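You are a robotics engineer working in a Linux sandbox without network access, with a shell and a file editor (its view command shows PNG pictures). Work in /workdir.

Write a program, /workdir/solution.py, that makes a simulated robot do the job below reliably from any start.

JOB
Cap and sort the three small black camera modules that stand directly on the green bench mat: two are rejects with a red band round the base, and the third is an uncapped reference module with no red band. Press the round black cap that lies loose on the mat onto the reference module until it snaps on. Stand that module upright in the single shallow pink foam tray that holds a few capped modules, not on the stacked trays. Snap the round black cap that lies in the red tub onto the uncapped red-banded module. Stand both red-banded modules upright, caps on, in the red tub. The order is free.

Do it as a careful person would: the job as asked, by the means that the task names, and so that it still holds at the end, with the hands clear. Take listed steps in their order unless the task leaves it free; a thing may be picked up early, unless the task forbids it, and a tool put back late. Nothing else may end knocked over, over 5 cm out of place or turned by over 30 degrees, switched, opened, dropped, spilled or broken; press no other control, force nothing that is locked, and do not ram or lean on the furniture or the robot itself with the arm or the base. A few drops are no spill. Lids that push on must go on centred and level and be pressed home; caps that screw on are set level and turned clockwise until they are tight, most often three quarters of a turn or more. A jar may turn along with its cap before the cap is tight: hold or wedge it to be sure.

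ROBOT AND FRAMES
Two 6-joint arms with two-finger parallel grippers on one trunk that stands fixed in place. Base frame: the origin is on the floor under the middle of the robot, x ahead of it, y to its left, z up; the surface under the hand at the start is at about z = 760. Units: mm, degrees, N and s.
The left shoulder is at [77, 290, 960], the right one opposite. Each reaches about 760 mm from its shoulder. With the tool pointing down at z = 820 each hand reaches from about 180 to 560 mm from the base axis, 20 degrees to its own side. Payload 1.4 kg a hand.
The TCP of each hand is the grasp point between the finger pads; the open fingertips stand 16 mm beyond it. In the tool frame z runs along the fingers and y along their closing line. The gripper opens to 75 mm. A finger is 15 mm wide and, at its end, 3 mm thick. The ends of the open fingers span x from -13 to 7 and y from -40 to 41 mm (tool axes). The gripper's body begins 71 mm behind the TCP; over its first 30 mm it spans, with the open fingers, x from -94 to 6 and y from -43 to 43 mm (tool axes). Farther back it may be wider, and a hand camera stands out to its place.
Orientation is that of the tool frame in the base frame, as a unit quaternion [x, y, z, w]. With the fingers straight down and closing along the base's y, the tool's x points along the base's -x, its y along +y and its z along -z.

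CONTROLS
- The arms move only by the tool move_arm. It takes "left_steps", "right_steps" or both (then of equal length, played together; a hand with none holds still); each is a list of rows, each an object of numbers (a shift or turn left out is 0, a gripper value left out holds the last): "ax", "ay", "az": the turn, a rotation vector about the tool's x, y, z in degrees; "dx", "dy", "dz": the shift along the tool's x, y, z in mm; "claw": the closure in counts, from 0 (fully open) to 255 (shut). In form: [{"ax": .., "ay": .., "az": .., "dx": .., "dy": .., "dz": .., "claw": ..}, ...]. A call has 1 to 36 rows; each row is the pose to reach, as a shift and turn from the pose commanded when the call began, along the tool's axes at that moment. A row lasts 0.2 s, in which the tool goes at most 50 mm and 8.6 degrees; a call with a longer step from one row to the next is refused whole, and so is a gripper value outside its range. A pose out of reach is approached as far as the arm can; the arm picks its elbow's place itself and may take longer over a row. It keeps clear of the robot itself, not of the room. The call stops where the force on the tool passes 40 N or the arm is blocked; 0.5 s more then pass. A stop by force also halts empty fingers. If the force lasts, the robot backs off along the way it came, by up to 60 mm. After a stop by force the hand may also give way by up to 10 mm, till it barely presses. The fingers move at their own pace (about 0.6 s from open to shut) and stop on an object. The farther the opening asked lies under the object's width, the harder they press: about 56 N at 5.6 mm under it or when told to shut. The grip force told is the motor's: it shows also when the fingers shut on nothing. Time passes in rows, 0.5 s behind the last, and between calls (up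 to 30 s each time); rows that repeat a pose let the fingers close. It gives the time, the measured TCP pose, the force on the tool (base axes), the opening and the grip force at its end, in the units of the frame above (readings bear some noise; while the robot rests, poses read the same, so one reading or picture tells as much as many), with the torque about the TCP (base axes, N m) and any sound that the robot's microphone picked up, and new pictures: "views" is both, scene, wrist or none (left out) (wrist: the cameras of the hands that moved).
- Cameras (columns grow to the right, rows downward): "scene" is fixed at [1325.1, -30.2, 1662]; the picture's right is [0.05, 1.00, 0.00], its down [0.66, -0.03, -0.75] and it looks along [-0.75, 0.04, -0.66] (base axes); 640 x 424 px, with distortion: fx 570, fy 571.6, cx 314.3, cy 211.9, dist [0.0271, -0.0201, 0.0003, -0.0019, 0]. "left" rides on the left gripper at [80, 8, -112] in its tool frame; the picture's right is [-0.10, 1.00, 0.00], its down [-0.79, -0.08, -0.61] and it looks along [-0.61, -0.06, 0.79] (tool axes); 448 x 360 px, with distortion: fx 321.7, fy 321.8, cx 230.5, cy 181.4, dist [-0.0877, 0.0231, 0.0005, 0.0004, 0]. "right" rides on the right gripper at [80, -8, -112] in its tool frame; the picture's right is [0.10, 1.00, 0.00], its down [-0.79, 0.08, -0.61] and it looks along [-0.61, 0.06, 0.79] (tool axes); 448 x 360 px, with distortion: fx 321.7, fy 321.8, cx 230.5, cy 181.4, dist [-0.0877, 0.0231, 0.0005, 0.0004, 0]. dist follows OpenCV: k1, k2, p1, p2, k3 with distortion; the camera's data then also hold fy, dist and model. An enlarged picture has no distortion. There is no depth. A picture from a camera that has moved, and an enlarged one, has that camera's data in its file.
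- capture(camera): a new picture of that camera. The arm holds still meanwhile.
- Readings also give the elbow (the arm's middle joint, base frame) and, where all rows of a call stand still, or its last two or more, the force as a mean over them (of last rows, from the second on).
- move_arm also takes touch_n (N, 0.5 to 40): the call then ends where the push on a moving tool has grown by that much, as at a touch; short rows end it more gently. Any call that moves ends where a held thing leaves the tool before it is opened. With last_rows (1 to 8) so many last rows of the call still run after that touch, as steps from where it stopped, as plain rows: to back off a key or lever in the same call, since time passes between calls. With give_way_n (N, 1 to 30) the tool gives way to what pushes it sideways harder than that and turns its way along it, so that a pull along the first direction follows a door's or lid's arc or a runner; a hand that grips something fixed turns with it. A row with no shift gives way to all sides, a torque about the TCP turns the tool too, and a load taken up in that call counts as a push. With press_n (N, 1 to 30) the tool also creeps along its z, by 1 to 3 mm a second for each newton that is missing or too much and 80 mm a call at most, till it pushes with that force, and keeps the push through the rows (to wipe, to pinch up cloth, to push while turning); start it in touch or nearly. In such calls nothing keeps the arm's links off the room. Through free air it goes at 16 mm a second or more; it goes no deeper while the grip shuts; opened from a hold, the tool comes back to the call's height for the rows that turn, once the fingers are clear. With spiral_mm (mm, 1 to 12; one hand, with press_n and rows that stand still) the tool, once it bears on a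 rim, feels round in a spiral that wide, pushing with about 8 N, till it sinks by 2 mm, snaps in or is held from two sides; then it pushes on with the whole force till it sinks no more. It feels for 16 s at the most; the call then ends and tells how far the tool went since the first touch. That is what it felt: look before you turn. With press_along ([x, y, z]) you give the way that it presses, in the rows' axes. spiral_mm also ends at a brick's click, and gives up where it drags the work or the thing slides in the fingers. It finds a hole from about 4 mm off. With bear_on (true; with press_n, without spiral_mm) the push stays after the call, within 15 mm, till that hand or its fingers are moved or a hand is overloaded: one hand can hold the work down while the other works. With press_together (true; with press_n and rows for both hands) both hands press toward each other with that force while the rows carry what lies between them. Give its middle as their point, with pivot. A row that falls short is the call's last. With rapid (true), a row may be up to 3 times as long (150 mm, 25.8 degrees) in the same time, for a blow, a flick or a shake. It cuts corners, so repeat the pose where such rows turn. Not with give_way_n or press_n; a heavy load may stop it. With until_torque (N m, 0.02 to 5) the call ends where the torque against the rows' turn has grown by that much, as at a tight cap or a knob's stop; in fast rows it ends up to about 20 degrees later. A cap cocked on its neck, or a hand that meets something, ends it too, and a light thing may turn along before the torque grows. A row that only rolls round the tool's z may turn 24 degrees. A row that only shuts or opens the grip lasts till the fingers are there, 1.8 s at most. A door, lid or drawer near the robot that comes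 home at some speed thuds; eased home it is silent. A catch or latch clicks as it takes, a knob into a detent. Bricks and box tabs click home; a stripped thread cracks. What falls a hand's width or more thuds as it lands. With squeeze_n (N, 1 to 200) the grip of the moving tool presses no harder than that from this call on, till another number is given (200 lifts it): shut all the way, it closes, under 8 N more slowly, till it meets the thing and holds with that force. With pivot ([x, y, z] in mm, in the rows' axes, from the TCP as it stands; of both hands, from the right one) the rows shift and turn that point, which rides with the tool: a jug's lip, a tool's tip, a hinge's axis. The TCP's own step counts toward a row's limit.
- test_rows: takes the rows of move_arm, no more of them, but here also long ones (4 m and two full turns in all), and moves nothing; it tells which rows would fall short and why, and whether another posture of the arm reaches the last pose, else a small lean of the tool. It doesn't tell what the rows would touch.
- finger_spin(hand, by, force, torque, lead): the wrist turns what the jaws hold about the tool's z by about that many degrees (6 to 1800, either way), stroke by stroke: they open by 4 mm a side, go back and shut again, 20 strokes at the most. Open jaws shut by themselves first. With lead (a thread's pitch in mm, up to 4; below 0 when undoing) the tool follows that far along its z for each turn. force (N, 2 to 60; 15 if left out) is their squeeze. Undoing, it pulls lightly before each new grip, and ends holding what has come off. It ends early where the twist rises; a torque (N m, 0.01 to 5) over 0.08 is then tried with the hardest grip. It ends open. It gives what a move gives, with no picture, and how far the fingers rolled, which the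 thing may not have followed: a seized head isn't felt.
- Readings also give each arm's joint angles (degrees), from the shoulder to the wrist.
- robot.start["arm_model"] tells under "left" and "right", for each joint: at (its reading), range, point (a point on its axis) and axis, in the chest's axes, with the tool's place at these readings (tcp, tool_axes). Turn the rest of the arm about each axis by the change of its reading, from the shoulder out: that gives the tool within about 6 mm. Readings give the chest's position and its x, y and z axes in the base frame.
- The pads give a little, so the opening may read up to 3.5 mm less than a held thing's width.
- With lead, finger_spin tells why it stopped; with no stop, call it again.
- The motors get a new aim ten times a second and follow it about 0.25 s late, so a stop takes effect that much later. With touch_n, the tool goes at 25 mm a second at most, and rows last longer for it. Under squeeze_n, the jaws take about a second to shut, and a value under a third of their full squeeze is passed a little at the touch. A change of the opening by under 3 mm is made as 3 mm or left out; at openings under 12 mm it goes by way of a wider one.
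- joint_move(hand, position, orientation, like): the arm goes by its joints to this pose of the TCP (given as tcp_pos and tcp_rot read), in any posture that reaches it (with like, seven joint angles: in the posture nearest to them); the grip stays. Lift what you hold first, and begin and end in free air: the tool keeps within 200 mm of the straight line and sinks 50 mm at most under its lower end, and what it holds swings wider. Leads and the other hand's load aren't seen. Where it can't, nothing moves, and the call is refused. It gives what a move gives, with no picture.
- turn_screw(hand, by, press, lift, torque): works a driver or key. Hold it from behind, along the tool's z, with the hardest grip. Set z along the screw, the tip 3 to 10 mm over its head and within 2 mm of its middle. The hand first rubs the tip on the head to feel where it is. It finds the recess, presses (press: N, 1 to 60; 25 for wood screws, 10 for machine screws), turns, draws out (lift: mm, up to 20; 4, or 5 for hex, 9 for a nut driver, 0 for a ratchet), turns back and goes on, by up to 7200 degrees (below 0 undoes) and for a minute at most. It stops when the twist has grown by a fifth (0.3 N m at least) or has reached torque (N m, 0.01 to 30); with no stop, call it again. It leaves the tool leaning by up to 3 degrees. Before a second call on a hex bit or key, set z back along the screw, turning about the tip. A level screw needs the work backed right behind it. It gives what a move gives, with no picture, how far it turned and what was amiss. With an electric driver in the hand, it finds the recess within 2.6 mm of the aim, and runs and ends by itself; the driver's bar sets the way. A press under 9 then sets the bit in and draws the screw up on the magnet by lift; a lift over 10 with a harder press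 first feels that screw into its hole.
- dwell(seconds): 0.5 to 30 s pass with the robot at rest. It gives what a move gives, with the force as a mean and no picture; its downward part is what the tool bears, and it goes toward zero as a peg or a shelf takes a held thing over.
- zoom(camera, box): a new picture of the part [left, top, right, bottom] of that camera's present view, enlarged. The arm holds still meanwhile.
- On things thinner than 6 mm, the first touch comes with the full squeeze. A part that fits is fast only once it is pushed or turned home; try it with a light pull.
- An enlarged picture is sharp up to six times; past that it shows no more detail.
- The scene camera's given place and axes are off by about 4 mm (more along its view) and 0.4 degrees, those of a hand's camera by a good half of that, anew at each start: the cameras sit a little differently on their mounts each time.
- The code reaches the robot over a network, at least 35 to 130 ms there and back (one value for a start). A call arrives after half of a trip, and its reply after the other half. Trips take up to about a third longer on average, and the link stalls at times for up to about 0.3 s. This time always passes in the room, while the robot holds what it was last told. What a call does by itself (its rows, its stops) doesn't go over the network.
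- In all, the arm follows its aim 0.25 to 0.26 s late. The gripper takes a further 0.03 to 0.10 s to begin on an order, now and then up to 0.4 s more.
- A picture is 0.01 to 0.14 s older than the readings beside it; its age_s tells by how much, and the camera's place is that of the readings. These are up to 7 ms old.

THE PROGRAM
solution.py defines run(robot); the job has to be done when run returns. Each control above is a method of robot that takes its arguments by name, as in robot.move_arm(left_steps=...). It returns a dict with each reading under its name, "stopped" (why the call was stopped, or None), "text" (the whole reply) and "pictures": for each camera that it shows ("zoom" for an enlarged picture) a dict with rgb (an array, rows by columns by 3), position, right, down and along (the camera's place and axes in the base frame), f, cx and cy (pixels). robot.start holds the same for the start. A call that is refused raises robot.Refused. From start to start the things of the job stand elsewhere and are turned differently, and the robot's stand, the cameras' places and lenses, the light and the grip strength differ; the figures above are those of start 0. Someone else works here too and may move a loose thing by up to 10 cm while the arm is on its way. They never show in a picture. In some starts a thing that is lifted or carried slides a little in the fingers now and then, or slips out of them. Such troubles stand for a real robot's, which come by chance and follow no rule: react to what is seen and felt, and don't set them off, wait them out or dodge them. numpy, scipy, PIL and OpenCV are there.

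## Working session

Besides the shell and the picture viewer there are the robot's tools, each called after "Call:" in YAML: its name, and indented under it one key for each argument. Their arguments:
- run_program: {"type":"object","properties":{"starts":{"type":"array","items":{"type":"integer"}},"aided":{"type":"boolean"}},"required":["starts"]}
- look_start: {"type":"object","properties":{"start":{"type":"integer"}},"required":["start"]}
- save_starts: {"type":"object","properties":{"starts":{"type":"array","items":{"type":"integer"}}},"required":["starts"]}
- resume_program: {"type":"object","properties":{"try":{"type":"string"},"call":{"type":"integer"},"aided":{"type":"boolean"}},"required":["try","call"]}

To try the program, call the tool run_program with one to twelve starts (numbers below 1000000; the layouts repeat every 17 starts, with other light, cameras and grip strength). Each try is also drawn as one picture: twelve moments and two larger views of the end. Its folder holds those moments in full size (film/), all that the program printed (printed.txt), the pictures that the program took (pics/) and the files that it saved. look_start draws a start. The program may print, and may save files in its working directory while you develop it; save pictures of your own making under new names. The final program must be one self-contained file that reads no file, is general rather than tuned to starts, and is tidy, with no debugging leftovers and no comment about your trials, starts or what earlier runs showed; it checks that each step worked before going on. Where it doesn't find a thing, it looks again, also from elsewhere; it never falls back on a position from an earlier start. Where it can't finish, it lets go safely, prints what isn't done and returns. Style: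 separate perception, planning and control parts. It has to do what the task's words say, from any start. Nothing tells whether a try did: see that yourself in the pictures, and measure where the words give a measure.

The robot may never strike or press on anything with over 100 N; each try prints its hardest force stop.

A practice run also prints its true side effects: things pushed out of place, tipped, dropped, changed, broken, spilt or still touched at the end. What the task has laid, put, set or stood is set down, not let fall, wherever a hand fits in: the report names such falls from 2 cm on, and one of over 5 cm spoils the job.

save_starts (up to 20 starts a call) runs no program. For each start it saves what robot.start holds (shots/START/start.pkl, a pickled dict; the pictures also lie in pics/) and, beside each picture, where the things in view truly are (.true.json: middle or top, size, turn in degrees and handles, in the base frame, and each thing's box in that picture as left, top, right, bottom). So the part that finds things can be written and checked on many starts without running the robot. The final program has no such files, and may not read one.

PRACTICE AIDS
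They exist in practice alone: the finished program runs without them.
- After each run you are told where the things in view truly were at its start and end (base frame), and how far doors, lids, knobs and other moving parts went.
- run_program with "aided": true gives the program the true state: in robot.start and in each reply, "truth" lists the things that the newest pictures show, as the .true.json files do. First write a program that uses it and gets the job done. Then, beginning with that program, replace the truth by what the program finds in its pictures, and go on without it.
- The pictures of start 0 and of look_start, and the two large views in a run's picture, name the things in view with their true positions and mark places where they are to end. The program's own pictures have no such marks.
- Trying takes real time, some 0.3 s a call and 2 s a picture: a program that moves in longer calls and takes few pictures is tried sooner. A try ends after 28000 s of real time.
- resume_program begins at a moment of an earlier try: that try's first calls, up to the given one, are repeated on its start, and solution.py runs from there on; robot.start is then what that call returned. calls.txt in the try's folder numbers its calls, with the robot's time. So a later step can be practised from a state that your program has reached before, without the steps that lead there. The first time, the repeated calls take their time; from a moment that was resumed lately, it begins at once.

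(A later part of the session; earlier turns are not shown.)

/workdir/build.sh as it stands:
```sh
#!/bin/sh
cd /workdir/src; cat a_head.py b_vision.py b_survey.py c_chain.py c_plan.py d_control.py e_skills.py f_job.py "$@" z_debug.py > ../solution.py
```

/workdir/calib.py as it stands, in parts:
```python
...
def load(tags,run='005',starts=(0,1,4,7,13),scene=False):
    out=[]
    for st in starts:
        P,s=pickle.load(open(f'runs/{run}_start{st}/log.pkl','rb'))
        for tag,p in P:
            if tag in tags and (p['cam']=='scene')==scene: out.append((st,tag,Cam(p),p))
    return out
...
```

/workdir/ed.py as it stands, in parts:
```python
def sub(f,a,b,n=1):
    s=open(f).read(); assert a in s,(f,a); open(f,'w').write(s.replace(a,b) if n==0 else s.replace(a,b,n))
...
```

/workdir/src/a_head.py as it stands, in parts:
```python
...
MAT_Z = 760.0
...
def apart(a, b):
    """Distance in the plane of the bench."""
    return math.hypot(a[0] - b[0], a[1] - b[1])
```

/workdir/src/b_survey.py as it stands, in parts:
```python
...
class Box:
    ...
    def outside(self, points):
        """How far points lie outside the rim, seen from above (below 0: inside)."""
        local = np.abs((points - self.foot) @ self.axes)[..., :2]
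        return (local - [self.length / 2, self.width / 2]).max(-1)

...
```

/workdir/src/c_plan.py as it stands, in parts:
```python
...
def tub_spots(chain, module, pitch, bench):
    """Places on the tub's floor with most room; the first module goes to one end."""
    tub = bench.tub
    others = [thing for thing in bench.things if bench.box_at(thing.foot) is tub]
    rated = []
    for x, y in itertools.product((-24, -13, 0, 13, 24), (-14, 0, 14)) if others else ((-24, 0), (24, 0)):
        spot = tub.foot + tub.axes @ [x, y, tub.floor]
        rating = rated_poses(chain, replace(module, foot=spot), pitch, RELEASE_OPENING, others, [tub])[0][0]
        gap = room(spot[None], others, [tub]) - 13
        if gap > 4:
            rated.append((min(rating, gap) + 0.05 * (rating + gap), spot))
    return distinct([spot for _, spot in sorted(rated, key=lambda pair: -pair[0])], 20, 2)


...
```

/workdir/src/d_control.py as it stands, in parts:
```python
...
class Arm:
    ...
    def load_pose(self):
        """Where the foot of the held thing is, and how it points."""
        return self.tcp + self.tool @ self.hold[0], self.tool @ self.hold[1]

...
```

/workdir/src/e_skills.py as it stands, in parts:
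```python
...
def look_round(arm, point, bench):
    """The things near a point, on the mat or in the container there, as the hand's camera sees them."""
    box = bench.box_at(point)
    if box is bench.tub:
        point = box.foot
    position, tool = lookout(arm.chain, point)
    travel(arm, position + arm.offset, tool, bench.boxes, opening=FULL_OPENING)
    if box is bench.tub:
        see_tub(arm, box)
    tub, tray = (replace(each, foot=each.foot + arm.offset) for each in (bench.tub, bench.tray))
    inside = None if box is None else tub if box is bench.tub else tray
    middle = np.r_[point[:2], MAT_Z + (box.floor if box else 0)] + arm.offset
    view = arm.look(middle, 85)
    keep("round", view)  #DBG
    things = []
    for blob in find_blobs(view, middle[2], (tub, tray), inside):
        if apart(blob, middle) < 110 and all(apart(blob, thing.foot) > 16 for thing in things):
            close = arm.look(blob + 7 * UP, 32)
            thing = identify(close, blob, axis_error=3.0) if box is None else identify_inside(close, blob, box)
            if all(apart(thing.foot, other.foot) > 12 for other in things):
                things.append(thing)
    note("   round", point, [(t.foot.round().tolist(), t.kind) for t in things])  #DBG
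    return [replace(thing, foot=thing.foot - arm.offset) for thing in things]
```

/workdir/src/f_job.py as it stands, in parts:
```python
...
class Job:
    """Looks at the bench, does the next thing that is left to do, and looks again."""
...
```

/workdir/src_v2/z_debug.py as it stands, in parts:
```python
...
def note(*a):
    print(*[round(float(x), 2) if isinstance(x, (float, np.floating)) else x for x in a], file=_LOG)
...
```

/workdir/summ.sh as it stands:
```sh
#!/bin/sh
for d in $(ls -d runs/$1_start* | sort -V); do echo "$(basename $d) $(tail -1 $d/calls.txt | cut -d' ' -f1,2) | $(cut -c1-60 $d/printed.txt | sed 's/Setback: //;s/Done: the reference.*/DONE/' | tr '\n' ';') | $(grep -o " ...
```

Call:
run_program:
  starts: [2,10,12,9,14,15,16,101,202,303,404,505]
  aided: true

```text
start 2: the program ran to its end; ended at 353 s after 476 calls; force stops 0; side effects: none; picture: runs/018_start2/film.png
truly, at the start (base frame, mm): reference module middle [325.0, -110.0, 770.0], turned 179.0 degrees; foam work tray top [641.0, 67.0, 768.0], turned -87.0 degrees; red-banded reject module middle [349.0, -29.0, 770.0], turned -38.0 degrees; reject tub top [305.0, -307.0, 763.0], turned 95.0 degrees; red-banded reject module middle [300.0, -150.0, 770.0], turned -90.0 degrees; round cap middle [300.0, -150.0, 777.0], turned -90.0 degrees; round cap middle [360.0, 100.0, 766.0], turned -90.0 degrees; round cap middle [305.0, -307.0, 770.0], turned 95.0 degrees; reject tub middle [305.0, -307.0, 777.0], turned 95.0 degrees; round cap middle [506.0, -90.0, 785.0], turned 83.0 degrees; camera module middle [506.0, -90.0, 778.0], turned 83.0 degrees; round cap middle [511.0, -55.0, 785.0], turned -147.0 degrees; camera module middle [511.0,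 -55.0, 778.0], turned -147.0 degrees; round cap middle [538.0, -91.0, 785.0], turned -137.0 degrees; camera module middle [538.0, -91.0, 778.0], turned -137.0 degrees; round cap middle [544.0, -45.0, 785.0], turned -142.0 degrees
truly, at the end (base frame, mm): reference module middle [634.0, 81.0, 778.0], turned -128.0 degrees; foam work tray top [641.0, 67.0, 768.0], turned -87.0 degrees; red-banded reject module middle [278.0, -311.0, 774.0], turned -86.0 degrees; reject tub top [305.0, -307.0, 763.0], turned 95.0 degrees; red-banded reject module middle [316.0, -307.0, 774.0], turned -125.0 degrees; round cap middle [278.0, -311.0, 781.0], turned 87.0 degrees; round cap middle [316.0, -307.0, 781.0], turned -125.0 degrees; reject tub middle [305.0, -307.0, 777.0], turned 95.0 degrees; round cap middle [506.0, -90.0, 785.0], turned 83.0 degrees; camera module middle [506.0, -90.0, 778.0], turned 83.0 degrees; camera module middle [627.0, -320.0, 823.0], turned -87.0 degrees; camera module middle [626.0, -286.0, 823.0], turned -84.0 degrees; round cap middle [538.0, -91.0, 785.0], turned -137.0 degrees; round cap middle [511.0, -55.0, 785.0], turned -147.0 degrees; camera module middle [627.0, -253.0, 823.0], turned -88.0 degrees; cover dish middle [545.0, -550.0, 768.0], turned -90.0 degrees
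Done: the reference module stands in the foam tray and both rejects in the red tub.

start 10: the program ran to its end; ended at 217 s after 248 calls; force stops 0; side effects: none; picture: runs/018_start10/film.png
truly, at the start (base frame, mm): reference module middle [244.0, -1.0, 770.0], turned -77.0 degrees; foam work tray top [665.0, 129.0, 768.0], turned -92.0 degrees; red-banded reject module middle [346.0, -32.0, 770.0], turned 139.0 degrees; reject tub top [356.0, -242.0, 763.0], turned -122.0 degrees; red-banded reject module middle [300.0, -100.0, 770.0], turned -90.0 degrees; round cap middle [300.0, -100.0, 777.0], turned -90.0 degrees; round cap middle [360.0, 150.0, 766.0], turned -90.0 degrees; round cap middle [356.0, -242.0, 770.0], turned -122.0 degrees; reject tub middle [356.0, -242.0, 777.0], turned -122.0 degrees; round cap middle [526.0, 17.0, 785.0], turned -152.0 degrees; camera module middle [526.0, 17.0, 778.0], turned -152.0 degrees; round cap middle [518.0, -18.0, 785.0], turned 78.0 degrees; camera module middle [518.0, -18.0, 778.0], turned 78.0 degrees; round cap middle [560.0, 24.0, 785.0], turned -147.0 degrees; camera module middle [560.0, 24.0, 778.0], turned -147.0 degrees; round cap middle [550.0, -20.0, 785.0], turned -142.0 degrees
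truly, at the end (base frame, mm): reference module middle [643.0, 163.0, 778.0], turned -29.0 degrees; foam work tray top [665.0, 129.0, 768.0], turned -92.0 degrees; red-banded reject module middle [335.0, -226.0, 774.0], turned 67.0 degrees; reject tub top [356.0, -242.0, 763.0], turned -122.0 degrees; red-banded reject module middle [367.0, -249.0, 774.0], turned -158.0 degrees; round cap middle [335.0, -226.0, 781.0], turned -117.0 degrees; round cap middle [367.0, -249.0, 781.0], turned -158.0 degrees; reject tub middle [356.0, -242.0, 777.0], turned -122.0 degrees; cover dish middle [545.0, -500.0, 768.0], turned -90.0 degrees; camera module middle [626.0, -236.0, 823.0], turned -84.0 degrees; camera module middle [627.0, -203.0, 823.0], turned -88.0 degrees; camera module middle [628.0, -169.0, 823.0], turned -81.0 degrees; round cap middle [518.0, -18.0, 785.0], turned 78.0 degrees
Done: the reference module stands in the foam tray and both rejects in the red tub.

start 12: the program ran to its end; ended at 392 s after 466 calls; force stops 0; side effects: none; picture: runs/018_start12/film.png
truly, at the start (base frame, mm): reference module middle [327.0, 98.0, 770.0], turned -118.0 degrees; foam work tray top [650.0, 149.0, 768.0], turned -90.0 degrees; red-banded reject module middle [381.0, -25.0, 770.0], turned -28.0 degrees; reject tub top [306.0, -191.0, 763.0], turned -152.0 degrees; red-banded reject module middle [300.0, -50.0, 770.0], turned -90.0 degrees; round cap middle [300.0, -50.0, 777.0], turned -90.0 degrees; round cap middle [360.0, 200.0, 766.0], turned -90.0 degrees; round cap middle [306.0, -191.0, 770.0], turned -152.0 degrees; reject tub middle [306.0, -191.0, 777.0], turned -152.0 degrees; round cap middle [507.0, -1.0,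 785.0], turned 80.0 degrees; camera module middle [507.0, -1.0, 778.0], turned 80.0 degrees; round cap middle [514.0, 34.0, 785.0], turned -150.0 degrees; camera module middle [514.0, 34.0, 778.0], turned -150.0 degrees; round cap middle [539.0, -3.0, 785.0], turned -140.0 degrees; camera module middle [539.0, -3.0, 778.0], turned -140.0 degrees; round cap middle [548.0, 42.0, 785.0], turned -145.0 degrees
truly, at the end (base frame, mm): reference module middle [652.0, 163.0, 778.0], turned -94.0 degrees; foam work tray top [650.0, 149.0, 768.0], turned -90.0 degrees; red-banded reject module middle [304.0, -199.0, 774.0], turned -47.0 degrees; reject tub top [306.0, -191.0, 763.0], turned -152.0 degrees; red-banded reject module middle [309.0, -165.0, 774.0], turned -104.0 degrees; round cap middle [304.0, -199.0, 781.0], turned -155.0 degrees; reject tub middle [306.0, -191.0, 777.0], turned -152.0 degrees; round cap middle [309.0, -165.0, 781.0], turned -104.0 degrees; oval cover middle [527.0, -400.0, 769.0], turned -109.0 degrees; oval cover middle [527.0, -431.0, 769.0], turned -73.0 degrees; oval cover middle [527.0, -465.0, 769.0], turned -66.0 degrees; cover dish middle [545.0, -450.0, 768.0], turned -90.0 degrees; oval cover middle [564.0, -399.0, 769.0], turned -98.0 degrees; oval cover middle [527.0, -502.0, 769.0], turned -76.0 degrees; oval cover middle [564.0, -433.0, 769.0], turned -96.0 degrees; oval cover middle [564.0, -469.0, 769.0], turned -83.0 degrees
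Setback: there is no free place
Setback: there is no free place
Setback: there is no free place
Setback: there is no free place
Setback: there is no free place
Setback: there is no free place
Done: the reference module stands in the foam tray and both rejects in the red tub.

start 9: the program ran to its end; ended at 196 s after 225 calls; force stops 0; side effects: none; picture: runs/018_start9/film.png
truly, at the start (base frame, mm): reference module middle [378.0, 150.0, 770.0], turned 46.0 degrees; foam work tray top [650.0, 49.0, 768.0], turned -90.0 degrees; red-banded reject module middle [277.0, -36.0, 770.0], turned 33.0 degrees; reject tub top [297.0, -245.0, 763.0], turned 122.0 degrees; red-banded reject module middle [300.0, -150.0, 770.0], turned -90.0 degrees; round cap middle [300.0, -150.0, 777.0], turned -90.0 degrees; round cap middle [297.0, -245.0, 770.0], turned 122.0 degrees; reject tub middle [297.0, -245.0, 777.0], turned 122.0 degrees; round cap middle [507.0, -101.0, 785.0], turned 80.0 degrees; camera module middle [507.0, -101.0, 778.0], turned 80.0 degrees; round cap middle [514.0, -66.0, 785.0], turned -150.0 degrees; camera module middle [514.0, -66.0, 778.0], turned -150.0 degrees; round cap middle [539.0, -103.0, 785.0], turned -140.0 degrees; camera module middle [539.0, -103.0, 778.0], turned -140.0 degrees; round cap middle [548.0, -58.0, 785.0], turned -145.0 degrees; round cap middle [360.0, 100.0, 766.0], turned -90.0 degrees
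truly, at the end (base frame, mm): reference module middle [638.0, 102.0, 778.0], turned 52.0 degrees; foam work tray top [650.0, 49.0, 768.0], turned -90.0 degrees; red-banded reject module middle [274.0, -257.0, 774.0], turned 2.0 degrees; reject tub top [297.0, -245.0, 763.0], turned 122.0 degrees; red-banded reject module middle [307.0, -241.0, 774.0], turned -146.0 degrees; round cap middle [274.0, -257.0, 781.0], turned 113.0 degrees; round cap middle [307.0, -241.0, 781.0], turned -146.0 degrees; reject tub middle [297.0, -245.0, 777.0], turned 122.0 degrees; oval cover middle [527.0, -500.0, 769.0], turned -109.0 degrees; round cap middle [507.0, -101.0, 785.0], turned 80.0 degrees; camera module middle [507.0, -101.0, 778.0], turned 80.0 degrees; oval cover middle [527.0, -531.0, 769.0], turned -73.0 degrees; oval cover middle [564.0, -499.0, 769.0], turned -98.0 degrees; round cap middle [539.0, -103.0, 785.0], turned -140.0 degrees; oval cover middle [527.0, -565.0, 769.0], turned -66.0 degrees; camera module middle [627.0, -320.0, 823.0], turned -87.0 degrees
Done: the reference module stands in the foam tray and both rejects in the red tub.

start 14: the program ran to its end; ended at 227 s after 249 calls; force stops 0; side effects: none; picture: runs/018_start14/film.png
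truly, at the start (base frame, mm): reference module middle [277.0, 150.0, 770.0], turned -53.0 degrees; foam work tray top [650.0, 99.0, 768.0], turned -90.0 degrees; red-banded reject module middle [239.0, -73.0, 770.0], turned 16.0 degrees; reject tub top [386.0, -232.0, 763.0], turned -28.0 degrees; red-banded reject module middle [300.0, -100.0, 770.0], turned -90.0 degrees; round cap middle [300.0, -100.0, 777.0], turned -90.0 degrees; round cap middle [360.0, 150.0, 766.0], turned -90.0 degrees; round cap middle [386.0, -232.0, 770.0], turned -28.0 degrees; reject tub middle [386.0, -232.0, 777.0], turned -28.0 degrees; round cap middle [507.0, -51.0, 785.0], turned 80.0 degrees; camera module middle [507.0, -51.0, 778.0], turned 80.0 degrees; round cap middle [514.0, -16.0, 785.0], turned -150.0 degrees; camera module middle [514.0, -16.0, 778.0], turned -150.0 degrees; round cap middle [539.0, -53.0, 785.0], turned -140.0 degrees; camera module middle [539.0, -53.0, 778.0], turned -140.0 degrees; round cap middle [548.0, -8.0, 785.0], turned -145.0 degrees
truly, at the end (base frame, mm): reference module middle [636.0, 140.0, 778.0], turned -34.0 degrees; foam work tray top [650.0, 99.0, 768.0], turned -90.0 degrees; red-banded reject module middle [375.0, -255.0, 774.0], turned 20.0 degrees; reject tub top [386.0, -232.0, 763.0], turned -28.0 degrees; red-banded reject module middle [390.0, -222.0, 774.0], turned -70.0 degrees; round cap middle [375.0, -255.0, 781.0], turned -39.0 degrees; round cap middle [390.0, -222.0, 781.0], turned -70.0 degrees; reject tub middle [386.0, -232.0, 777.0], turned -28.0 degrees; oval cover middle [527.0, -450.0, 769.0], turned -109.0 degrees; oval cover middle [527.0, -481.0, 769.0], turned -73.0 degrees; oval cover middle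 [527.0, -515.0, 769.0], turned -66.0 degrees; oval cover middle [564.0, -449.0, 769.0], turned -98.0 degrees; cover dish middle [545.0, -500.0, 768.0], turned -90.0 degrees; oval cover middle [564.0, -483.0, 769.0], turned -96.0 degrees; oval cover middle [527.0, -552.0, 769.0], turned -76.0 degrees; camera module middle [626.0, -304.0, 823.0], turned -93.0 degrees
Done: the reference module stands in the foam tray and both rejects in the red tub.

start 15: the program ran to its end; ended at 239 s after 408 calls; force stops 0; side effects: none; picture: runs/018_start15/film.png
truly, at the start (base frame, mm): reference module middle [257.0, 122.0, 770.0], turned 173.0 degrees; foam work tray top [689.0, 176.0, 768.0], turned 91.0 degrees; red-banded reject module middle [374.0, 153.0, 770.0], turned 2.0 degrees; reject tub top [279.0, -191.0, 763.0], turned -130.0 degrees; red-banded reject module middle [300.0, -50.0, 770.0], turned -90.0 degrees; round cap middle [300.0, -50.0, 777.0], turned -90.0 degrees; round cap middle [360.0, 200.0, 766.0], turned -90.0 degrees; round cap middle [465.0, 285.0, 785.0], turned 116.0 degrees; round cap middle [279.0, -191.0, 770.0], turned -130.0 degrees; reject tub middle [279.0, -191.0, 777.0], turned -130.0 degrees; camera module middle [465.0, 285.0, 778.0], turned 116.0 degrees; round cap middle [499.0, 180.0, 785.0], turned -19.0 degrees; round cap middle [465.0, 311.0, 785.0], turned -29.0 degrees; camera module middle [499.0, 180.0, 778.0], turned -19.0 degrees; camera module middle [465.0, 311.0, 778.0], turned -29.0 degrees; oval cover middle [498.0, 243.0, 773.0], turned 99.0 degrees
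truly, at the end (base frame, mm): reference module middle [653.0, 177.0, 778.0], turned -153.0 degrees; foam work tray top [689.0, 176.0, 768.0], turned 91.0 degrees; red-banded reject module middle [259.0, -177.0, 774.0], turned -113.0 degrees; reject tub top [279.0, -191.0, 763.0], turned -130.0 degrees; red-banded reject module middle [288.0, -200.0, 774.0], turned -165.0 degrees; round cap middle [288.0, -200.0, 781.0], turned -165.0 degrees; round cap middle [259.0, -177.0, 781.0], turned -119.0 degrees; reject tub middle [279.0, -191.0, 777.0], turned -130.0 degrees; round cap middle [465.0, 311.0, 785.0], turned -29.0 degrees; round cap middle [465.0, 285.0, 785.0], turned 116.0 degrees; camera module middle [465.0, 311.0, 778.0], turned -29.0 degrees; camera module middle [465.0, 285.0, 778.0], turned 116.0 degrees; round cap middle [481.0, 332.0, 785.0], turned -4.0 degrees; camera module middle [481.0, 332.0, 778.0], turned -4.0 degrees; round cap middle [491.0, 307.0, 785.0], turned 31.0 degrees; camera module middle [491.0, 307.0, 778.0], turned 31.0 degrees
Done: the reference module stands in the foam tray and both rejects in the red tub.

start 16: the program ran to its end; ended at 213 s after 256 calls; force stops 0; side effects: none; picture: runs/018_start16/film.png
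truly, at the start (base frame, mm): reference module middle [372.0, -44.0, 770.0], turned 26.0 degrees; foam work tray top [650.0, 99.0, 768.0], turned -90.0 degrees; red-banded reject module middle [261.0, 60.0, 770.0], turned -158.0 degrees; reject tub top [382.0, -217.0, 763.0], turned 92.0 degrees; red-banded reject module middle [300.0, -100.0, 770.0], turned -90.0 degrees; round cap middle [360.0, 150.0, 766.0], turned -90.0 degrees; round cap middle [300.0, -100.0, 777.0], turned -90.0 degrees; round cap middle [382.0, -217.0, 770.0], turned 92.0 degrees; reject tub middle [382.0, -217.0, 777.0], turned 92.0 degrees; round cap middle [514.0, -16.0, 785.0], turned -150.0 degrees; camera module middle [514.0, -16.0, 778.0], turned -150.0 degrees; round cap middle [507.0, -51.0, 785.0], turned 80.0 degrees; camera module middle [507.0, -51.0, 778.0], turned 80.0 degrees; round cap middle [548.0, -8.0, 785.0], turned -145.0 degrees; camera module middle [548.0, -8.0, 778.0], turned -145.0 degrees; round cap middle [539.0, -53.0, 785.0], turned -140.0 degrees
truly, at the end (base frame, mm): reference module middle [645.0, 144.0, 778.0], turned 58.0 degrees; foam work tray top [650.0, 99.0, 768.0], turned -90.0 degrees; red-banded reject module middle [357.0, -218.0, 774.0], turned 152.0 degrees; reject tub top [382.0, -217.0, 763.0], turned 92.0 degrees; red-banded reject module middle [395.0, -218.0, 774.0], turned -122.0 degrees; round cap middle [357.0, -218.0, 781.0], turned 102.0 degrees; reject tub middle [382.0, -217.0, 777.0], turned 92.0 degrees; round cap middle [395.0, -218.0, 781.0], turned -122.0 degrees; oval cover middle [527.0, -450.0, 769.0], turned -109.0 degrees; oval cover middle [527.0, -481.0, 769.0], turned -73.0 degrees; oval cover middle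 [527.0, -515.0, 769.0], turned -66.0 degrees; oval cover middle [564.0, -449.0, 769.0], turned -98.0 degrees; cover dish middle [545.0, -500.0, 768.0], turned -90.0 degrees; oval cover middle [564.0, -483.0, 769.0], turned -96.0 degrees; oval cover middle [527.0, -552.0, 769.0], turned -76.0 degrees; camera module middle [626.0, -304.0, 823.0], turned -93.0 degrees
Done: the reference module stands in the foam tray and both rejects in the red tub.

start 101: the program ran to its end; ended at 206 s after 225 calls; force stops 0; side effects: none; picture: runs/018_start101/film.png
truly, at the start (base frame, mm): reference module middle [372.0, -44.0, 770.0], turned 26.0 degrees; foam work tray top [650.0, 99.0, 768.0], turned -90.0 degrees; red-banded reject module middle [261.0, 60.0, 770.0], turned -158.0 degrees; reject tub top [382.0, -217.0, 763.0], turned 92.0 degrees; red-banded reject module middle [300.0, -100.0, 770.0], turned -90.0 degrees; round cap middle [300.0, -100.0, 777.0], turned -90.0 degrees; round cap middle [360.0, 150.0, 766.0], turned -90.0 degrees; round cap middle [382.0, -217.0, 770.0], turned 92.0 degrees; reject tub middle [382.0, -217.0, 777.0], turned 92.0 degrees; round cap middle [507.0, -51.0, 785.0], turned 80.0 degrees; camera module middle [507.0, -51.0, 778.0], turned 80.0 degrees; round cap middle [514.0, -16.0, 785.0], turned -150.0 degrees; round cap middle [539.0, -53.0, 785.0], turned -140.0 degrees; camera module middle [514.0, -16.0, 778.0], turned -150.0 degrees; camera module middle [539.0, -53.0, 778.0], turned -140.0 degrees; round cap middle [548.0, -8.0, 785.0], turned -145.0 degrees
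truly, at the end (base frame, mm): reference module middle [655.0, 130.0, 778.0], turned 57.0 degrees; foam work tray top [650.0, 99.0, 768.0], turned -90.0 degrees; red-banded reject module middle [356.0, -218.0, 774.0], turned 150.0 degrees; reject tub top [382.0, -217.0, 763.0], turned 92.0 degrees; red-banded reject module middle [392.0, -220.0, 774.0], turned -124.0 degrees; round cap middle [356.0, -218.0, 781.0], turned 103.0 degrees; round cap middle [392.0, -220.0, 781.0], turned -124.0 degrees; reject tub middle [382.0, -217.0, 777.0], turned 92.0 degrees; oval cover middle [527.0, -450.0, 769.0], turned -109.0 degrees; oval cover middle [527.0, -481.0, 769.0], turned -73.0 degrees; oval cover middle [527.0, -515.0, 769.0], turned -66.0 degrees; oval cover middle [564.0, -449.0, 769.0], turned -98.0 degrees; cover dish middle [545.0, -500.0, 768.0], turned -90.0 degrees; oval cover middle [564.0, -483.0, 769.0], turned -96.0 degrees; oval cover middle [527.0, -552.0, 769.0], turned -76.0 degrees; camera module middle [626.0, -304.0, 823.0], turned -93.0 degrees
Done: the reference module stands in the foam tray and both rejects in the red tub.

start 202: the program ran to its end; ended at 283 s after 421 calls; force stops 0; side effects: none; picture: runs/018_start202/film.png
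truly, at the start (base frame, mm): reference module middle [257.0, 122.0, 770.0], turned 173.0 degrees; foam work tray top [689.0, 176.0, 768.0], turned 91.0 degrees; red-banded reject module middle [374.0, 153.0, 770.0], turned 2.0 degrees; reject tub top [279.0, -191.0, 763.0], turned -130.0 degrees; red-banded reject module middle [300.0, -50.0, 770.0], turned -90.0 degrees; round cap middle [300.0, -50.0, 777.0], turned -90.0 degrees; round cap middle [279.0, -191.0, 770.0], turned -130.0 degrees; reject tub middle [279.0, -191.0, 777.0], turned -130.0 degrees; round cap middle [360.0, 200.0, 766.0], turned -90.0 degrees; round cap middle [472.0, 12.0, 785.0], turned -9.0 degrees; camera module middle [472.0, 12.0, 778.0], turned -9.0 degrees; round cap middle [498.0, 9.0, 785.0], turned 11.0 degrees; camera module middle [498.0, 9.0, 778.0], turned 11.0 degrees; round cap middle [525.0, 10.0, 785.0], turned -19.0 degrees; round cap middle [465.0, 285.0, 785.0], turned 116.0 degrees; camera module middle [525.0, 10.0, 778.0], turned -19.0 degrees
truly, at the end (base frame, mm): reference module middle [655.0, 170.0, 778.0], turned -159.0 degrees; foam work tray top [689.0, 176.0, 768.0], turned 91.0 degrees; red-banded reject module middle [259.0, -178.0, 774.0], turned -108.0 degrees; reject tub top [279.0, -191.0, 763.0], turned -130.0 degrees; red-banded reject module middle [287.0, -199.0, 774.0], turned -166.0 degrees; round cap middle [287.0, -199.0, 781.0], turned -166.0 degrees; round cap middle [259.0, -178.0, 781.0], turned 149.0 degrees; reject tub middle [279.0, -191.0, 777.0], turned -130.0 degrees; round cap middle [465.0, 311.0, 785.0], turned -29.0 degrees; round cap middle [465.0, 285.0, 785.0], turned 116.0 degrees; camera module middle [465.0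, 285.0, 778.0], turned 116.0 degrees; round cap middle [481.0, 332.0, 785.0], turned -4.0 degrees; camera module middle [481.0, 332.0, 778.0], turned -4.0 degrees; round cap middle [491.0, 307.0, 785.0], turned 31.0 degrees; camera module middle [491.0, 307.0, 778.0], turned 31.0 degrees; round cap middle [511.0, 332.0, 785.0], turned -39.0 degrees
Done: the reference module stands in the foam tray and both rejects in the red tub.

start 303: the program ran to its end; ended at 226 s after 243 calls; force stops 0; side effects: none; picture: runs/018_start303/film.png
truly, at the start (base frame, mm): reference module middle [277.0, 150.0, 770.0], turned -53.0 degrees; foam work tray top [650.0, 99.0, 768.0], turned -90.0 degrees; red-banded reject module middle [239.0, -73.0, 770.0], turned 16.0 degrees; reject tub top [386.0, -232.0, 763.0], turned -28.0 degrees; red-banded reject module middle [300.0, -100.0, 770.0], turned -90.0 degrees; round cap middle [360.0, 150.0, 766.0], turned -90.0 degrees; round cap middle [300.0, -100.0, 777.0], turned -90.0 degrees; round cap middle [514.0, -16.0, 785.0], turned -150.0 degrees; camera module middle [514.0, -16.0, 778.0], turned -150.0 degrees; round cap middle [507.0, -51.0, 785.0], turned 80.0 degrees; round cap middle [386.0, -232.0, 770.0], turned -28.0 degrees; reject tub middle [386.0, -232.0, 777.0], turned -28.0 degrees; camera module middle [507.0, -51.0, 778.0], turned 80.0 degrees; round cap middle [548.0, -8.0, 785.0], turned -145.0 degrees; camera module middle [548.0, -8.0, 778.0], turned -145.0 degrees; round cap middle [539.0, -53.0, 785.0], turned -140.0 degrees
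truly, at the end (base frame, mm): reference module middle [648.0, 134.0, 778.0], turned -32.0 degrees; foam work tray top [650.0, 99.0, 768.0], turned -90.0 degrees; red-banded reject module middle [376.0, -254.0, 774.0], turned 20.0 degrees; reject tub top [386.0, -232.0, 763.0], turned -28.0 degrees; red-banded reject module middle [392.0, -223.0, 774.0], turned -73.0 degrees; round cap middle [376.0, -254.0, 781.0], turned -41.0 degrees; round cap middle [392.0, -223.0, 781.0], turned -73.0 degrees; reject tub middle [386.0, -232.0, 777.0], turned -28.0 degrees; oval cover middle [527.0, -450.0, 769.0], turned -109.0 degrees; cover dish middle [545.0, -500.0, 768.0], turned -90.0 degrees; camera module middle [626.0, -304.0, 823.0], turned -93.0 degrees; camera module middle [627.0, -270.0, 823.0], turned -87.0 degrees; round cap middle [507.0, -51.0, 785.0], turned 80.0 degrees; camera module middle [626.0, -236.0, 823.0], turned -84.0 degrees; camera module middle [507.0, -51.0, 778.0], turned 80.0 degrees; camera module middle [627.0, -203.0, 823.0], turned -88.0 degrees
Done: the reference module stands in the foam tray and both rejects in the red tub.

start 404: the program ran to its end; ended at 245 s after 249 calls; force stops 0; side effects: none; picture: runs/018_start404/film.png
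truly, at the start (base frame, mm): reference module middle [268.0, 86.0, 770.0], turned 85.0 degrees; foam work tray top [650.0, 99.0, 768.0], turned -90.0 degrees; red-banded reject module middle [305.0, -150.0, 770.0], turned -179.0 degrees; reject tub top [324.0, -256.0, 763.0], turned 4.0 degrees; red-banded reject module middle [300.0, -100.0, 770.0], turned -90.0 degrees; round cap middle [360.0, 150.0, 766.0], turned -90.0 degrees; round cap middle [300.0, -100.0, 777.0], turned -90.0 degrees; round cap middle [324.0, -256.0, 770.0], turned 4.0 degrees; reject tub middle [324.0, -256.0, 777.0], turned 4.0 degrees; round cap middle [514.0, -16.0, 785.0], turned -150.0 degrees; camera module middle [514.0, -16.0, 778.0], turned -150.0 degrees; round cap middle [507.0, -51.0, 785.0], turned 80.0 degrees; camera module middle [507.0, -51.0, 778.0], turned 80.0 degrees; round cap middle [548.0, -8.0, 785.0], turned -145.0 degrees; camera module middle [548.0, -8.0, 778.0], turned -145.0 degrees; round cap middle [539.0, -53.0, 785.0], turned -140.0 degrees
truly, at the end (base frame, mm): reference module middle [652.0, 141.0, 778.0], turned 117.0 degrees; foam work tray top [650.0, 99.0, 768.0], turned -90.0 degrees; red-banded reject module middle [325.0, -279.0, 774.0], turned -109.0 degrees; reject tub top [324.0, -256.0, 763.0], turned 4.0 degrees; red-banded reject module middle [323.0, -248.0, 774.0], turned -44.0 degrees; round cap middle [325.0, -279.0, 781.0], turned 82.0 degrees; round cap middle [323.0, -248.0, 781.0], turned -44.0 degrees; reject tub middle [324.0, -256.0, 777.0], turned 4.0 degrees; cover dish middle [545.0, -500.0, 768.0], turned -90.0 degrees; camera module middle [627.0, -270.0, 823.0], turned -87.0 degrees; round cap middle [507.0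, -51.0, 785.0], turned 80.0 degrees; camera module middle [626.0, -236.0, 823.0], turned -84.0 degrees; camera module middle [507.0, -51.0, 778.0], turned 80.0 degrees; camera module middle [627.0, -203.0, 823.0], turned -88.0 degrees; round cap middle [539.0, -53.0, 785.0], turned -140.0 degrees; camera module middle [539.0, -53.0, 778.0], turned -140.0 degrees
Done: the reference module stands in the foam tray and both rejects in the red tub.

start 505: the program ran to its end; ended at 216 s after 252 calls; force stops 0; side effects: none; picture: runs/018_start505/film.png
truly, at the start (base frame, mm): reference module middle [327.0, 98.0, 770.0], turned -118.0 degrees; foam work tray top [650.0, 149.0, 768.0], turned -90.0 degrees; red-banded reject module middle [381.0, -25.0, 770.0], turned -28.0 degrees; reject tub top [306.0, -191.0, 763.0], turned -152.0 degrees; red-banded reject module middle [300.0, -50.0, 770.0], turned -90.0 degrees; round cap middle [300.0, -50.0, 777.0], turned -90.0 degrees; round cap middle [306.0, -191.0, 770.0], turned -152.0 degrees; reject tub middle [306.0, -191.0, 777.0], turned -152.0 degrees; round cap middle [360.0, 200.0, 766.0], turned -90.0 degrees; round cap middle [507.0, -1.0, 785.0], turned 80.0 degrees; camera module middle [507.0, -1.0, 778.0], turned 80.0 degrees; round cap middle [514.0, 34.0, 785.0], turned -150.0 degrees; round cap middle [539.0, -3.0, 785.0], turned -140.0 degrees; camera module middle [514.0, 34.0, 778.0], turned -150.0 degrees; camera module middle [539.0, -3.0, 778.0], turned -140.0 degrees; round cap middle [548.0, 42.0, 785.0], turned -145.0 degrees
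truly, at the end (base frame, mm): reference module middle [656.0, 167.0, 778.0], turned -94.0 degrees; foam work tray top [650.0, 149.0, 768.0], turned -90.0 degrees; red-banded reject module middle [295.0, -169.0, 774.0], turned -122.0 degrees; reject tub top [306.0, -191.0, 763.0], turned -152.0 degrees; red-banded reject module middle [312.0, -203.0, 774.0], turned 167.0 degrees; round cap middle [312.0, -203.0, 781.0], turned 167.0 degrees; reject tub middle [306.0, -191.0, 777.0], turned -152.0 degrees; round cap middle [295.0, -169.0, 781.0], turned 130.0 degrees; oval cover middle [527.0, -400.0, 769.0], turned -109.0 degrees; oval cover middle [527.0, -431.0, 769.0], turned -72.0 degrees; oval cover middle [527.0, -465.0, 769.0], turned -66.0 degrees; cover dish middle [545.0, -450.0, 768.0], turned -90.0 degrees; oval cover middle [564.0, -399.0, 769.0], turned -98.0 degrees; oval cover middle [527.0, -502.0, 769.0], turned -76.0 degrees; oval cover middle [564.0, -432.0, 769.0], turned -96.0 degrees; oval cover middle [564.0, -469.0, 769.0], turned -83.0 degrees
Done: the reference module stands in the foam tray and both rejects in the red tub.
```

```bash
cd /workdir && ./summ.sh 018
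```

```text
018_start2 476 353.0 | DONE; | snap snap 
018_start9 225 195.5 | DONE; | snap snap 
018_start10 248 216.9 | DONE; | snap snap 
018_start12 466 391.5 | there is no free place;there is no free place;there is no free place;there is no free place;there is no free place;there is no free place;DONE; | snap snap 
018_start14 249 226.6 | DONE; | snap snap 
018_start15 408 238.7 | DONE; | snap snap 
018_start16 256 213.1 | DONE; | snap snap 
018_start101 225 206.4 | DONE; | snap snap 
018_start202 421 282.7 | DONE; | snap snap 
018_start303 243 226.0 | DONE; | snap snap 
018_start404 249 244.8 | DONE; | snap snap 
018_start505 252 215.9 | DONE; | snap snap 
```

```bash
cd /workdir && grep -v " mv \|locate\|hold\|ident\|survey" runs/018_start12/dbg.txt | awk '/SETBACK/{n++} n<2' | tail -22 | cut -c1-170; grep "bare" runs/018_start12/dbg.txt | awk '{print $(NF-1),$NF}' | tr '\n' ';'
```

```text
   press 19 [-0.09 -0.29 -1.65] [-1.8 -0.8 17.6]
   tub [-1. -1. -6.] 0.0 0.8 156
   offset [-1.25 -4.19  0.07] lean [ 0.71 -2.2  -0.01]
   bare [ 304.25 -194.69  764.07] 149 1.0 158
   down at [-0.9  -0.3   1.38] [0.23 0.11]
   tub [1. 1. 0.] -2.73 0.82 174
   offset [-0.25 -3.19  1.07] lean [ 0.71 -2.2  -0.01]
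   inside [ 307.36 -192.02  765.07] [-4.59 -3.47 11.44] 0.56 [ 0.7  -0.16] 176
   inside band [80.1  10.8   7.93] [159.42  77.07  77.32] 0.6
   round [ 304.5 -190.5  760. ] [([303.0, -195.0, 765.0], ('red', True))]
   offset [-0.48 -6.11  3.84] lean [ 0.86 -2.66 -0.01]
   grasp miss [ 0.77 -1.06 -0.02]
SETBACK there is no free place
   bare [301.76 -55.08 763.7 ] 312 1.0 189
   down at [-1.11  0.09 -0.23] [0.12 0.16]
   tub [-1.  4. -3.] -1.17 0.82 205
   offset [-0.24 -3.08  1.7 ] lean [ 0.74 -2.68 -0.01]
   inside [ 307.78 -191.91  765.7 ] [-4.04 -3.24 11.07] 0.54 [ 0.29 -0.05] 207
   inside band [84.06 10.84  7.25] [165.29  82.71  83.38] 0.6
   round [ 305.5 -190.5  760. ] [([304.0, -195.0, 766.0], ('red', True))]
   offset [-0.54 -6.07  4.11] lean [ 0.87 -2.63 -0.01]
   grasp miss [ 0.56 -0.7  -0.04]
1.0 60;1.0 90;1.0 158;1.0 189;1.0 220;1.0 251;1.0 282;1.0 313;1.0 344;1.0 377;
```

```bash
cd /workdir && grep -h "round \[" runs/018_start*/dbg.txt runs/013_start*/dbg.txt | grep "None)" | grep -v "(None, True))\]$" | cut -c1-200; grep -B6 "round \[" runs/018_start12/dbg.txt | head -8 | cut -c1-170
```

```text
   round [ 305.5 -190.5  760. ] [([301.0, -194.0, 762.0], (None, True)), ([354.0, -229.0, 762.0], None)]
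   round [ 392.5 -201.5  760. ] [([378.0, -214.0, 768.0], (None, True)), ([438.0, -248.0, 768.0], None)]
   round [ 305.5 -183.5  760. ] [([302.0, -192.0, 762.0], (None, True)), ([370.0, -217.0, 762.0], None)]
   round [ 305.5 -190.5  760. ] [([301.0, -194.0, 762.0], (None, True)), ([356.0, -229.0, 762.0], None)]
survey [ 305.5 -190.5  760. ] 117.27 0.69 [679.5 146.5 760. ] -1.19 0.5 [([300.0, -49.0], 'red', True, True), ([381.0, -25.0], 'red', False, True)]
    mv r 116.2 [ 291.8 -196.6  851. ] err [-1.   0.8 -1.3] [0.2 0.3 0.1] F [-4.9 -3.2  0.4] w 75.0
   tub [-4. -4. -3.] -1.56 0.82 114
   offset [-4. -4. -2.] lean [0. 0. 0.]
   inside [ 301.64 -193.48  762.  ] [-1.07 -0.59  1.48] 0.54 [2.83 0.3 ] 116
   inside [ 354.12 -229.09  762.  ] [-11.92  -0.93   1.89] 0.07 [-3.51 -0.18] 117
   round [ 305.5 -190.5  760. ] [([301.0, -194.0, 762.0], (None, True)), ([354.0, -229.0, 762.0], None)]
--
```

```bash
cd /workdir && python - <<'EOF'
from ed import *
sub('src/e_skills.py','''        if apart(blob, middle) < 110 and all(apart(blob, thing.foot) > 16 for thing in things):''','''        on_floor = inside is None or inside.outside(blob) < -inside.wall - 4
        if on_floor and apart(blob, middle) < 110 and all(apart(blob, thing.foot) > 16 for thing in things):''')
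sub('src/c_plan.py','itertools.product((-24, -13, 0, 13, 24), (-14, 0, 14))','itertools.product((-28, -14, 0, 14, 28), (-18, 0, 18))')
EOF
cat > slides.py <<'EOF'
import re,glob,sys,numpy as np
for run in sorted(sum((glob.glob(p) for p in sys.argv[1:]),[])):
    last=None; out=[]
    for l in open(run+'/dbg.txt'):
        if 'grasp miss' in l or 'press' in l: last=None
        if l.startswith('   hold'):
            v=np.array([float(x) for x in re.findall(r'-?\d+\.?\d*',l)])
            if last is not None and (np.linalg.norm(v[:3]-last[:3])>1.5 or np.linalg.norm(v[3:6]-last[3:6])>0.05): out.append((v-last).round(2).tolist())
            last=v
    if out: print(run,out)
EOF
python slides.py 'runs/01[238]_*'
```

```text
runs/013_start7 [[1.86, -0.23, 2.01, -0.0, 0.0, 0.0, 0.0], [-1.24, 0.65, -1.26, 0.0, 0.0, 0.0, 0.0], [1.54, -0.06, 0.05, -0.01, 0.0, 0.0, 0.0]]
runs/018_start101 [[-0.44, 0.8, -1.21, 0.0, 0.0, 0.0, 0.0]]
runs/018_start2 [[-0.01, 2.18, 0.69, -0.01, 0.0, 0.0, 0.0], [-0.32, -1.74, -0.01, 0.0, 0.0, 0.0, 0.0]]
```

```bash
cd /workdir && cat > src/x_drop.py <<'EOF'
import random
_DROP = dict(n=0)
def run(robot):
    rng = random.Random(int(robot.start["pictures"]["scene"]["rgb"].sum()))
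    job = Job(robot); real = robot.move_arm
    class R:
        def __getattr__(self, k): return getattr(robot, k)
        def move_arm(self, **kw):
            side = "left" if "left_steps" in kw else "right"; arm = job.arms[side == "right"]; rows = kw[side + "_steps"]
            far = math.hypot(rows[-1]["dx"], rows[-1]["dy"]) if len(rows) > 3 else 0
            if arm.load is not None and arm.holds and far > 60 and arm.load_pose()[0][2] > MAT_Z + 25 and _DROP["n"] < 2 and rng.random() < 0.3:
                _DROP["n"] += 1; k = rng.randrange(len(rows) - 1)
                for i, r in enumerate(rows):
                    if i >= k: r["claw"] = 160 if i < k + 2 else 255
                rows += [dict(rows[-1], claw=255)] * 3 if len(rows) < 33 else []
                r = real(**kw); T = r.get("truth") or []; T = T["things"] if isinstance(T, dict) else T
                note("DROP", r["time_s"], arm.load.kind, k, len(rows), r[side + "_width"])
                print("DROP", arm.load.kind)
                return r
            return real(**kw)
    for arm in job.arms: arm.robot = R()
    job.run()
EOF
./build.sh x_drop.py
```

```text
(no output)
```

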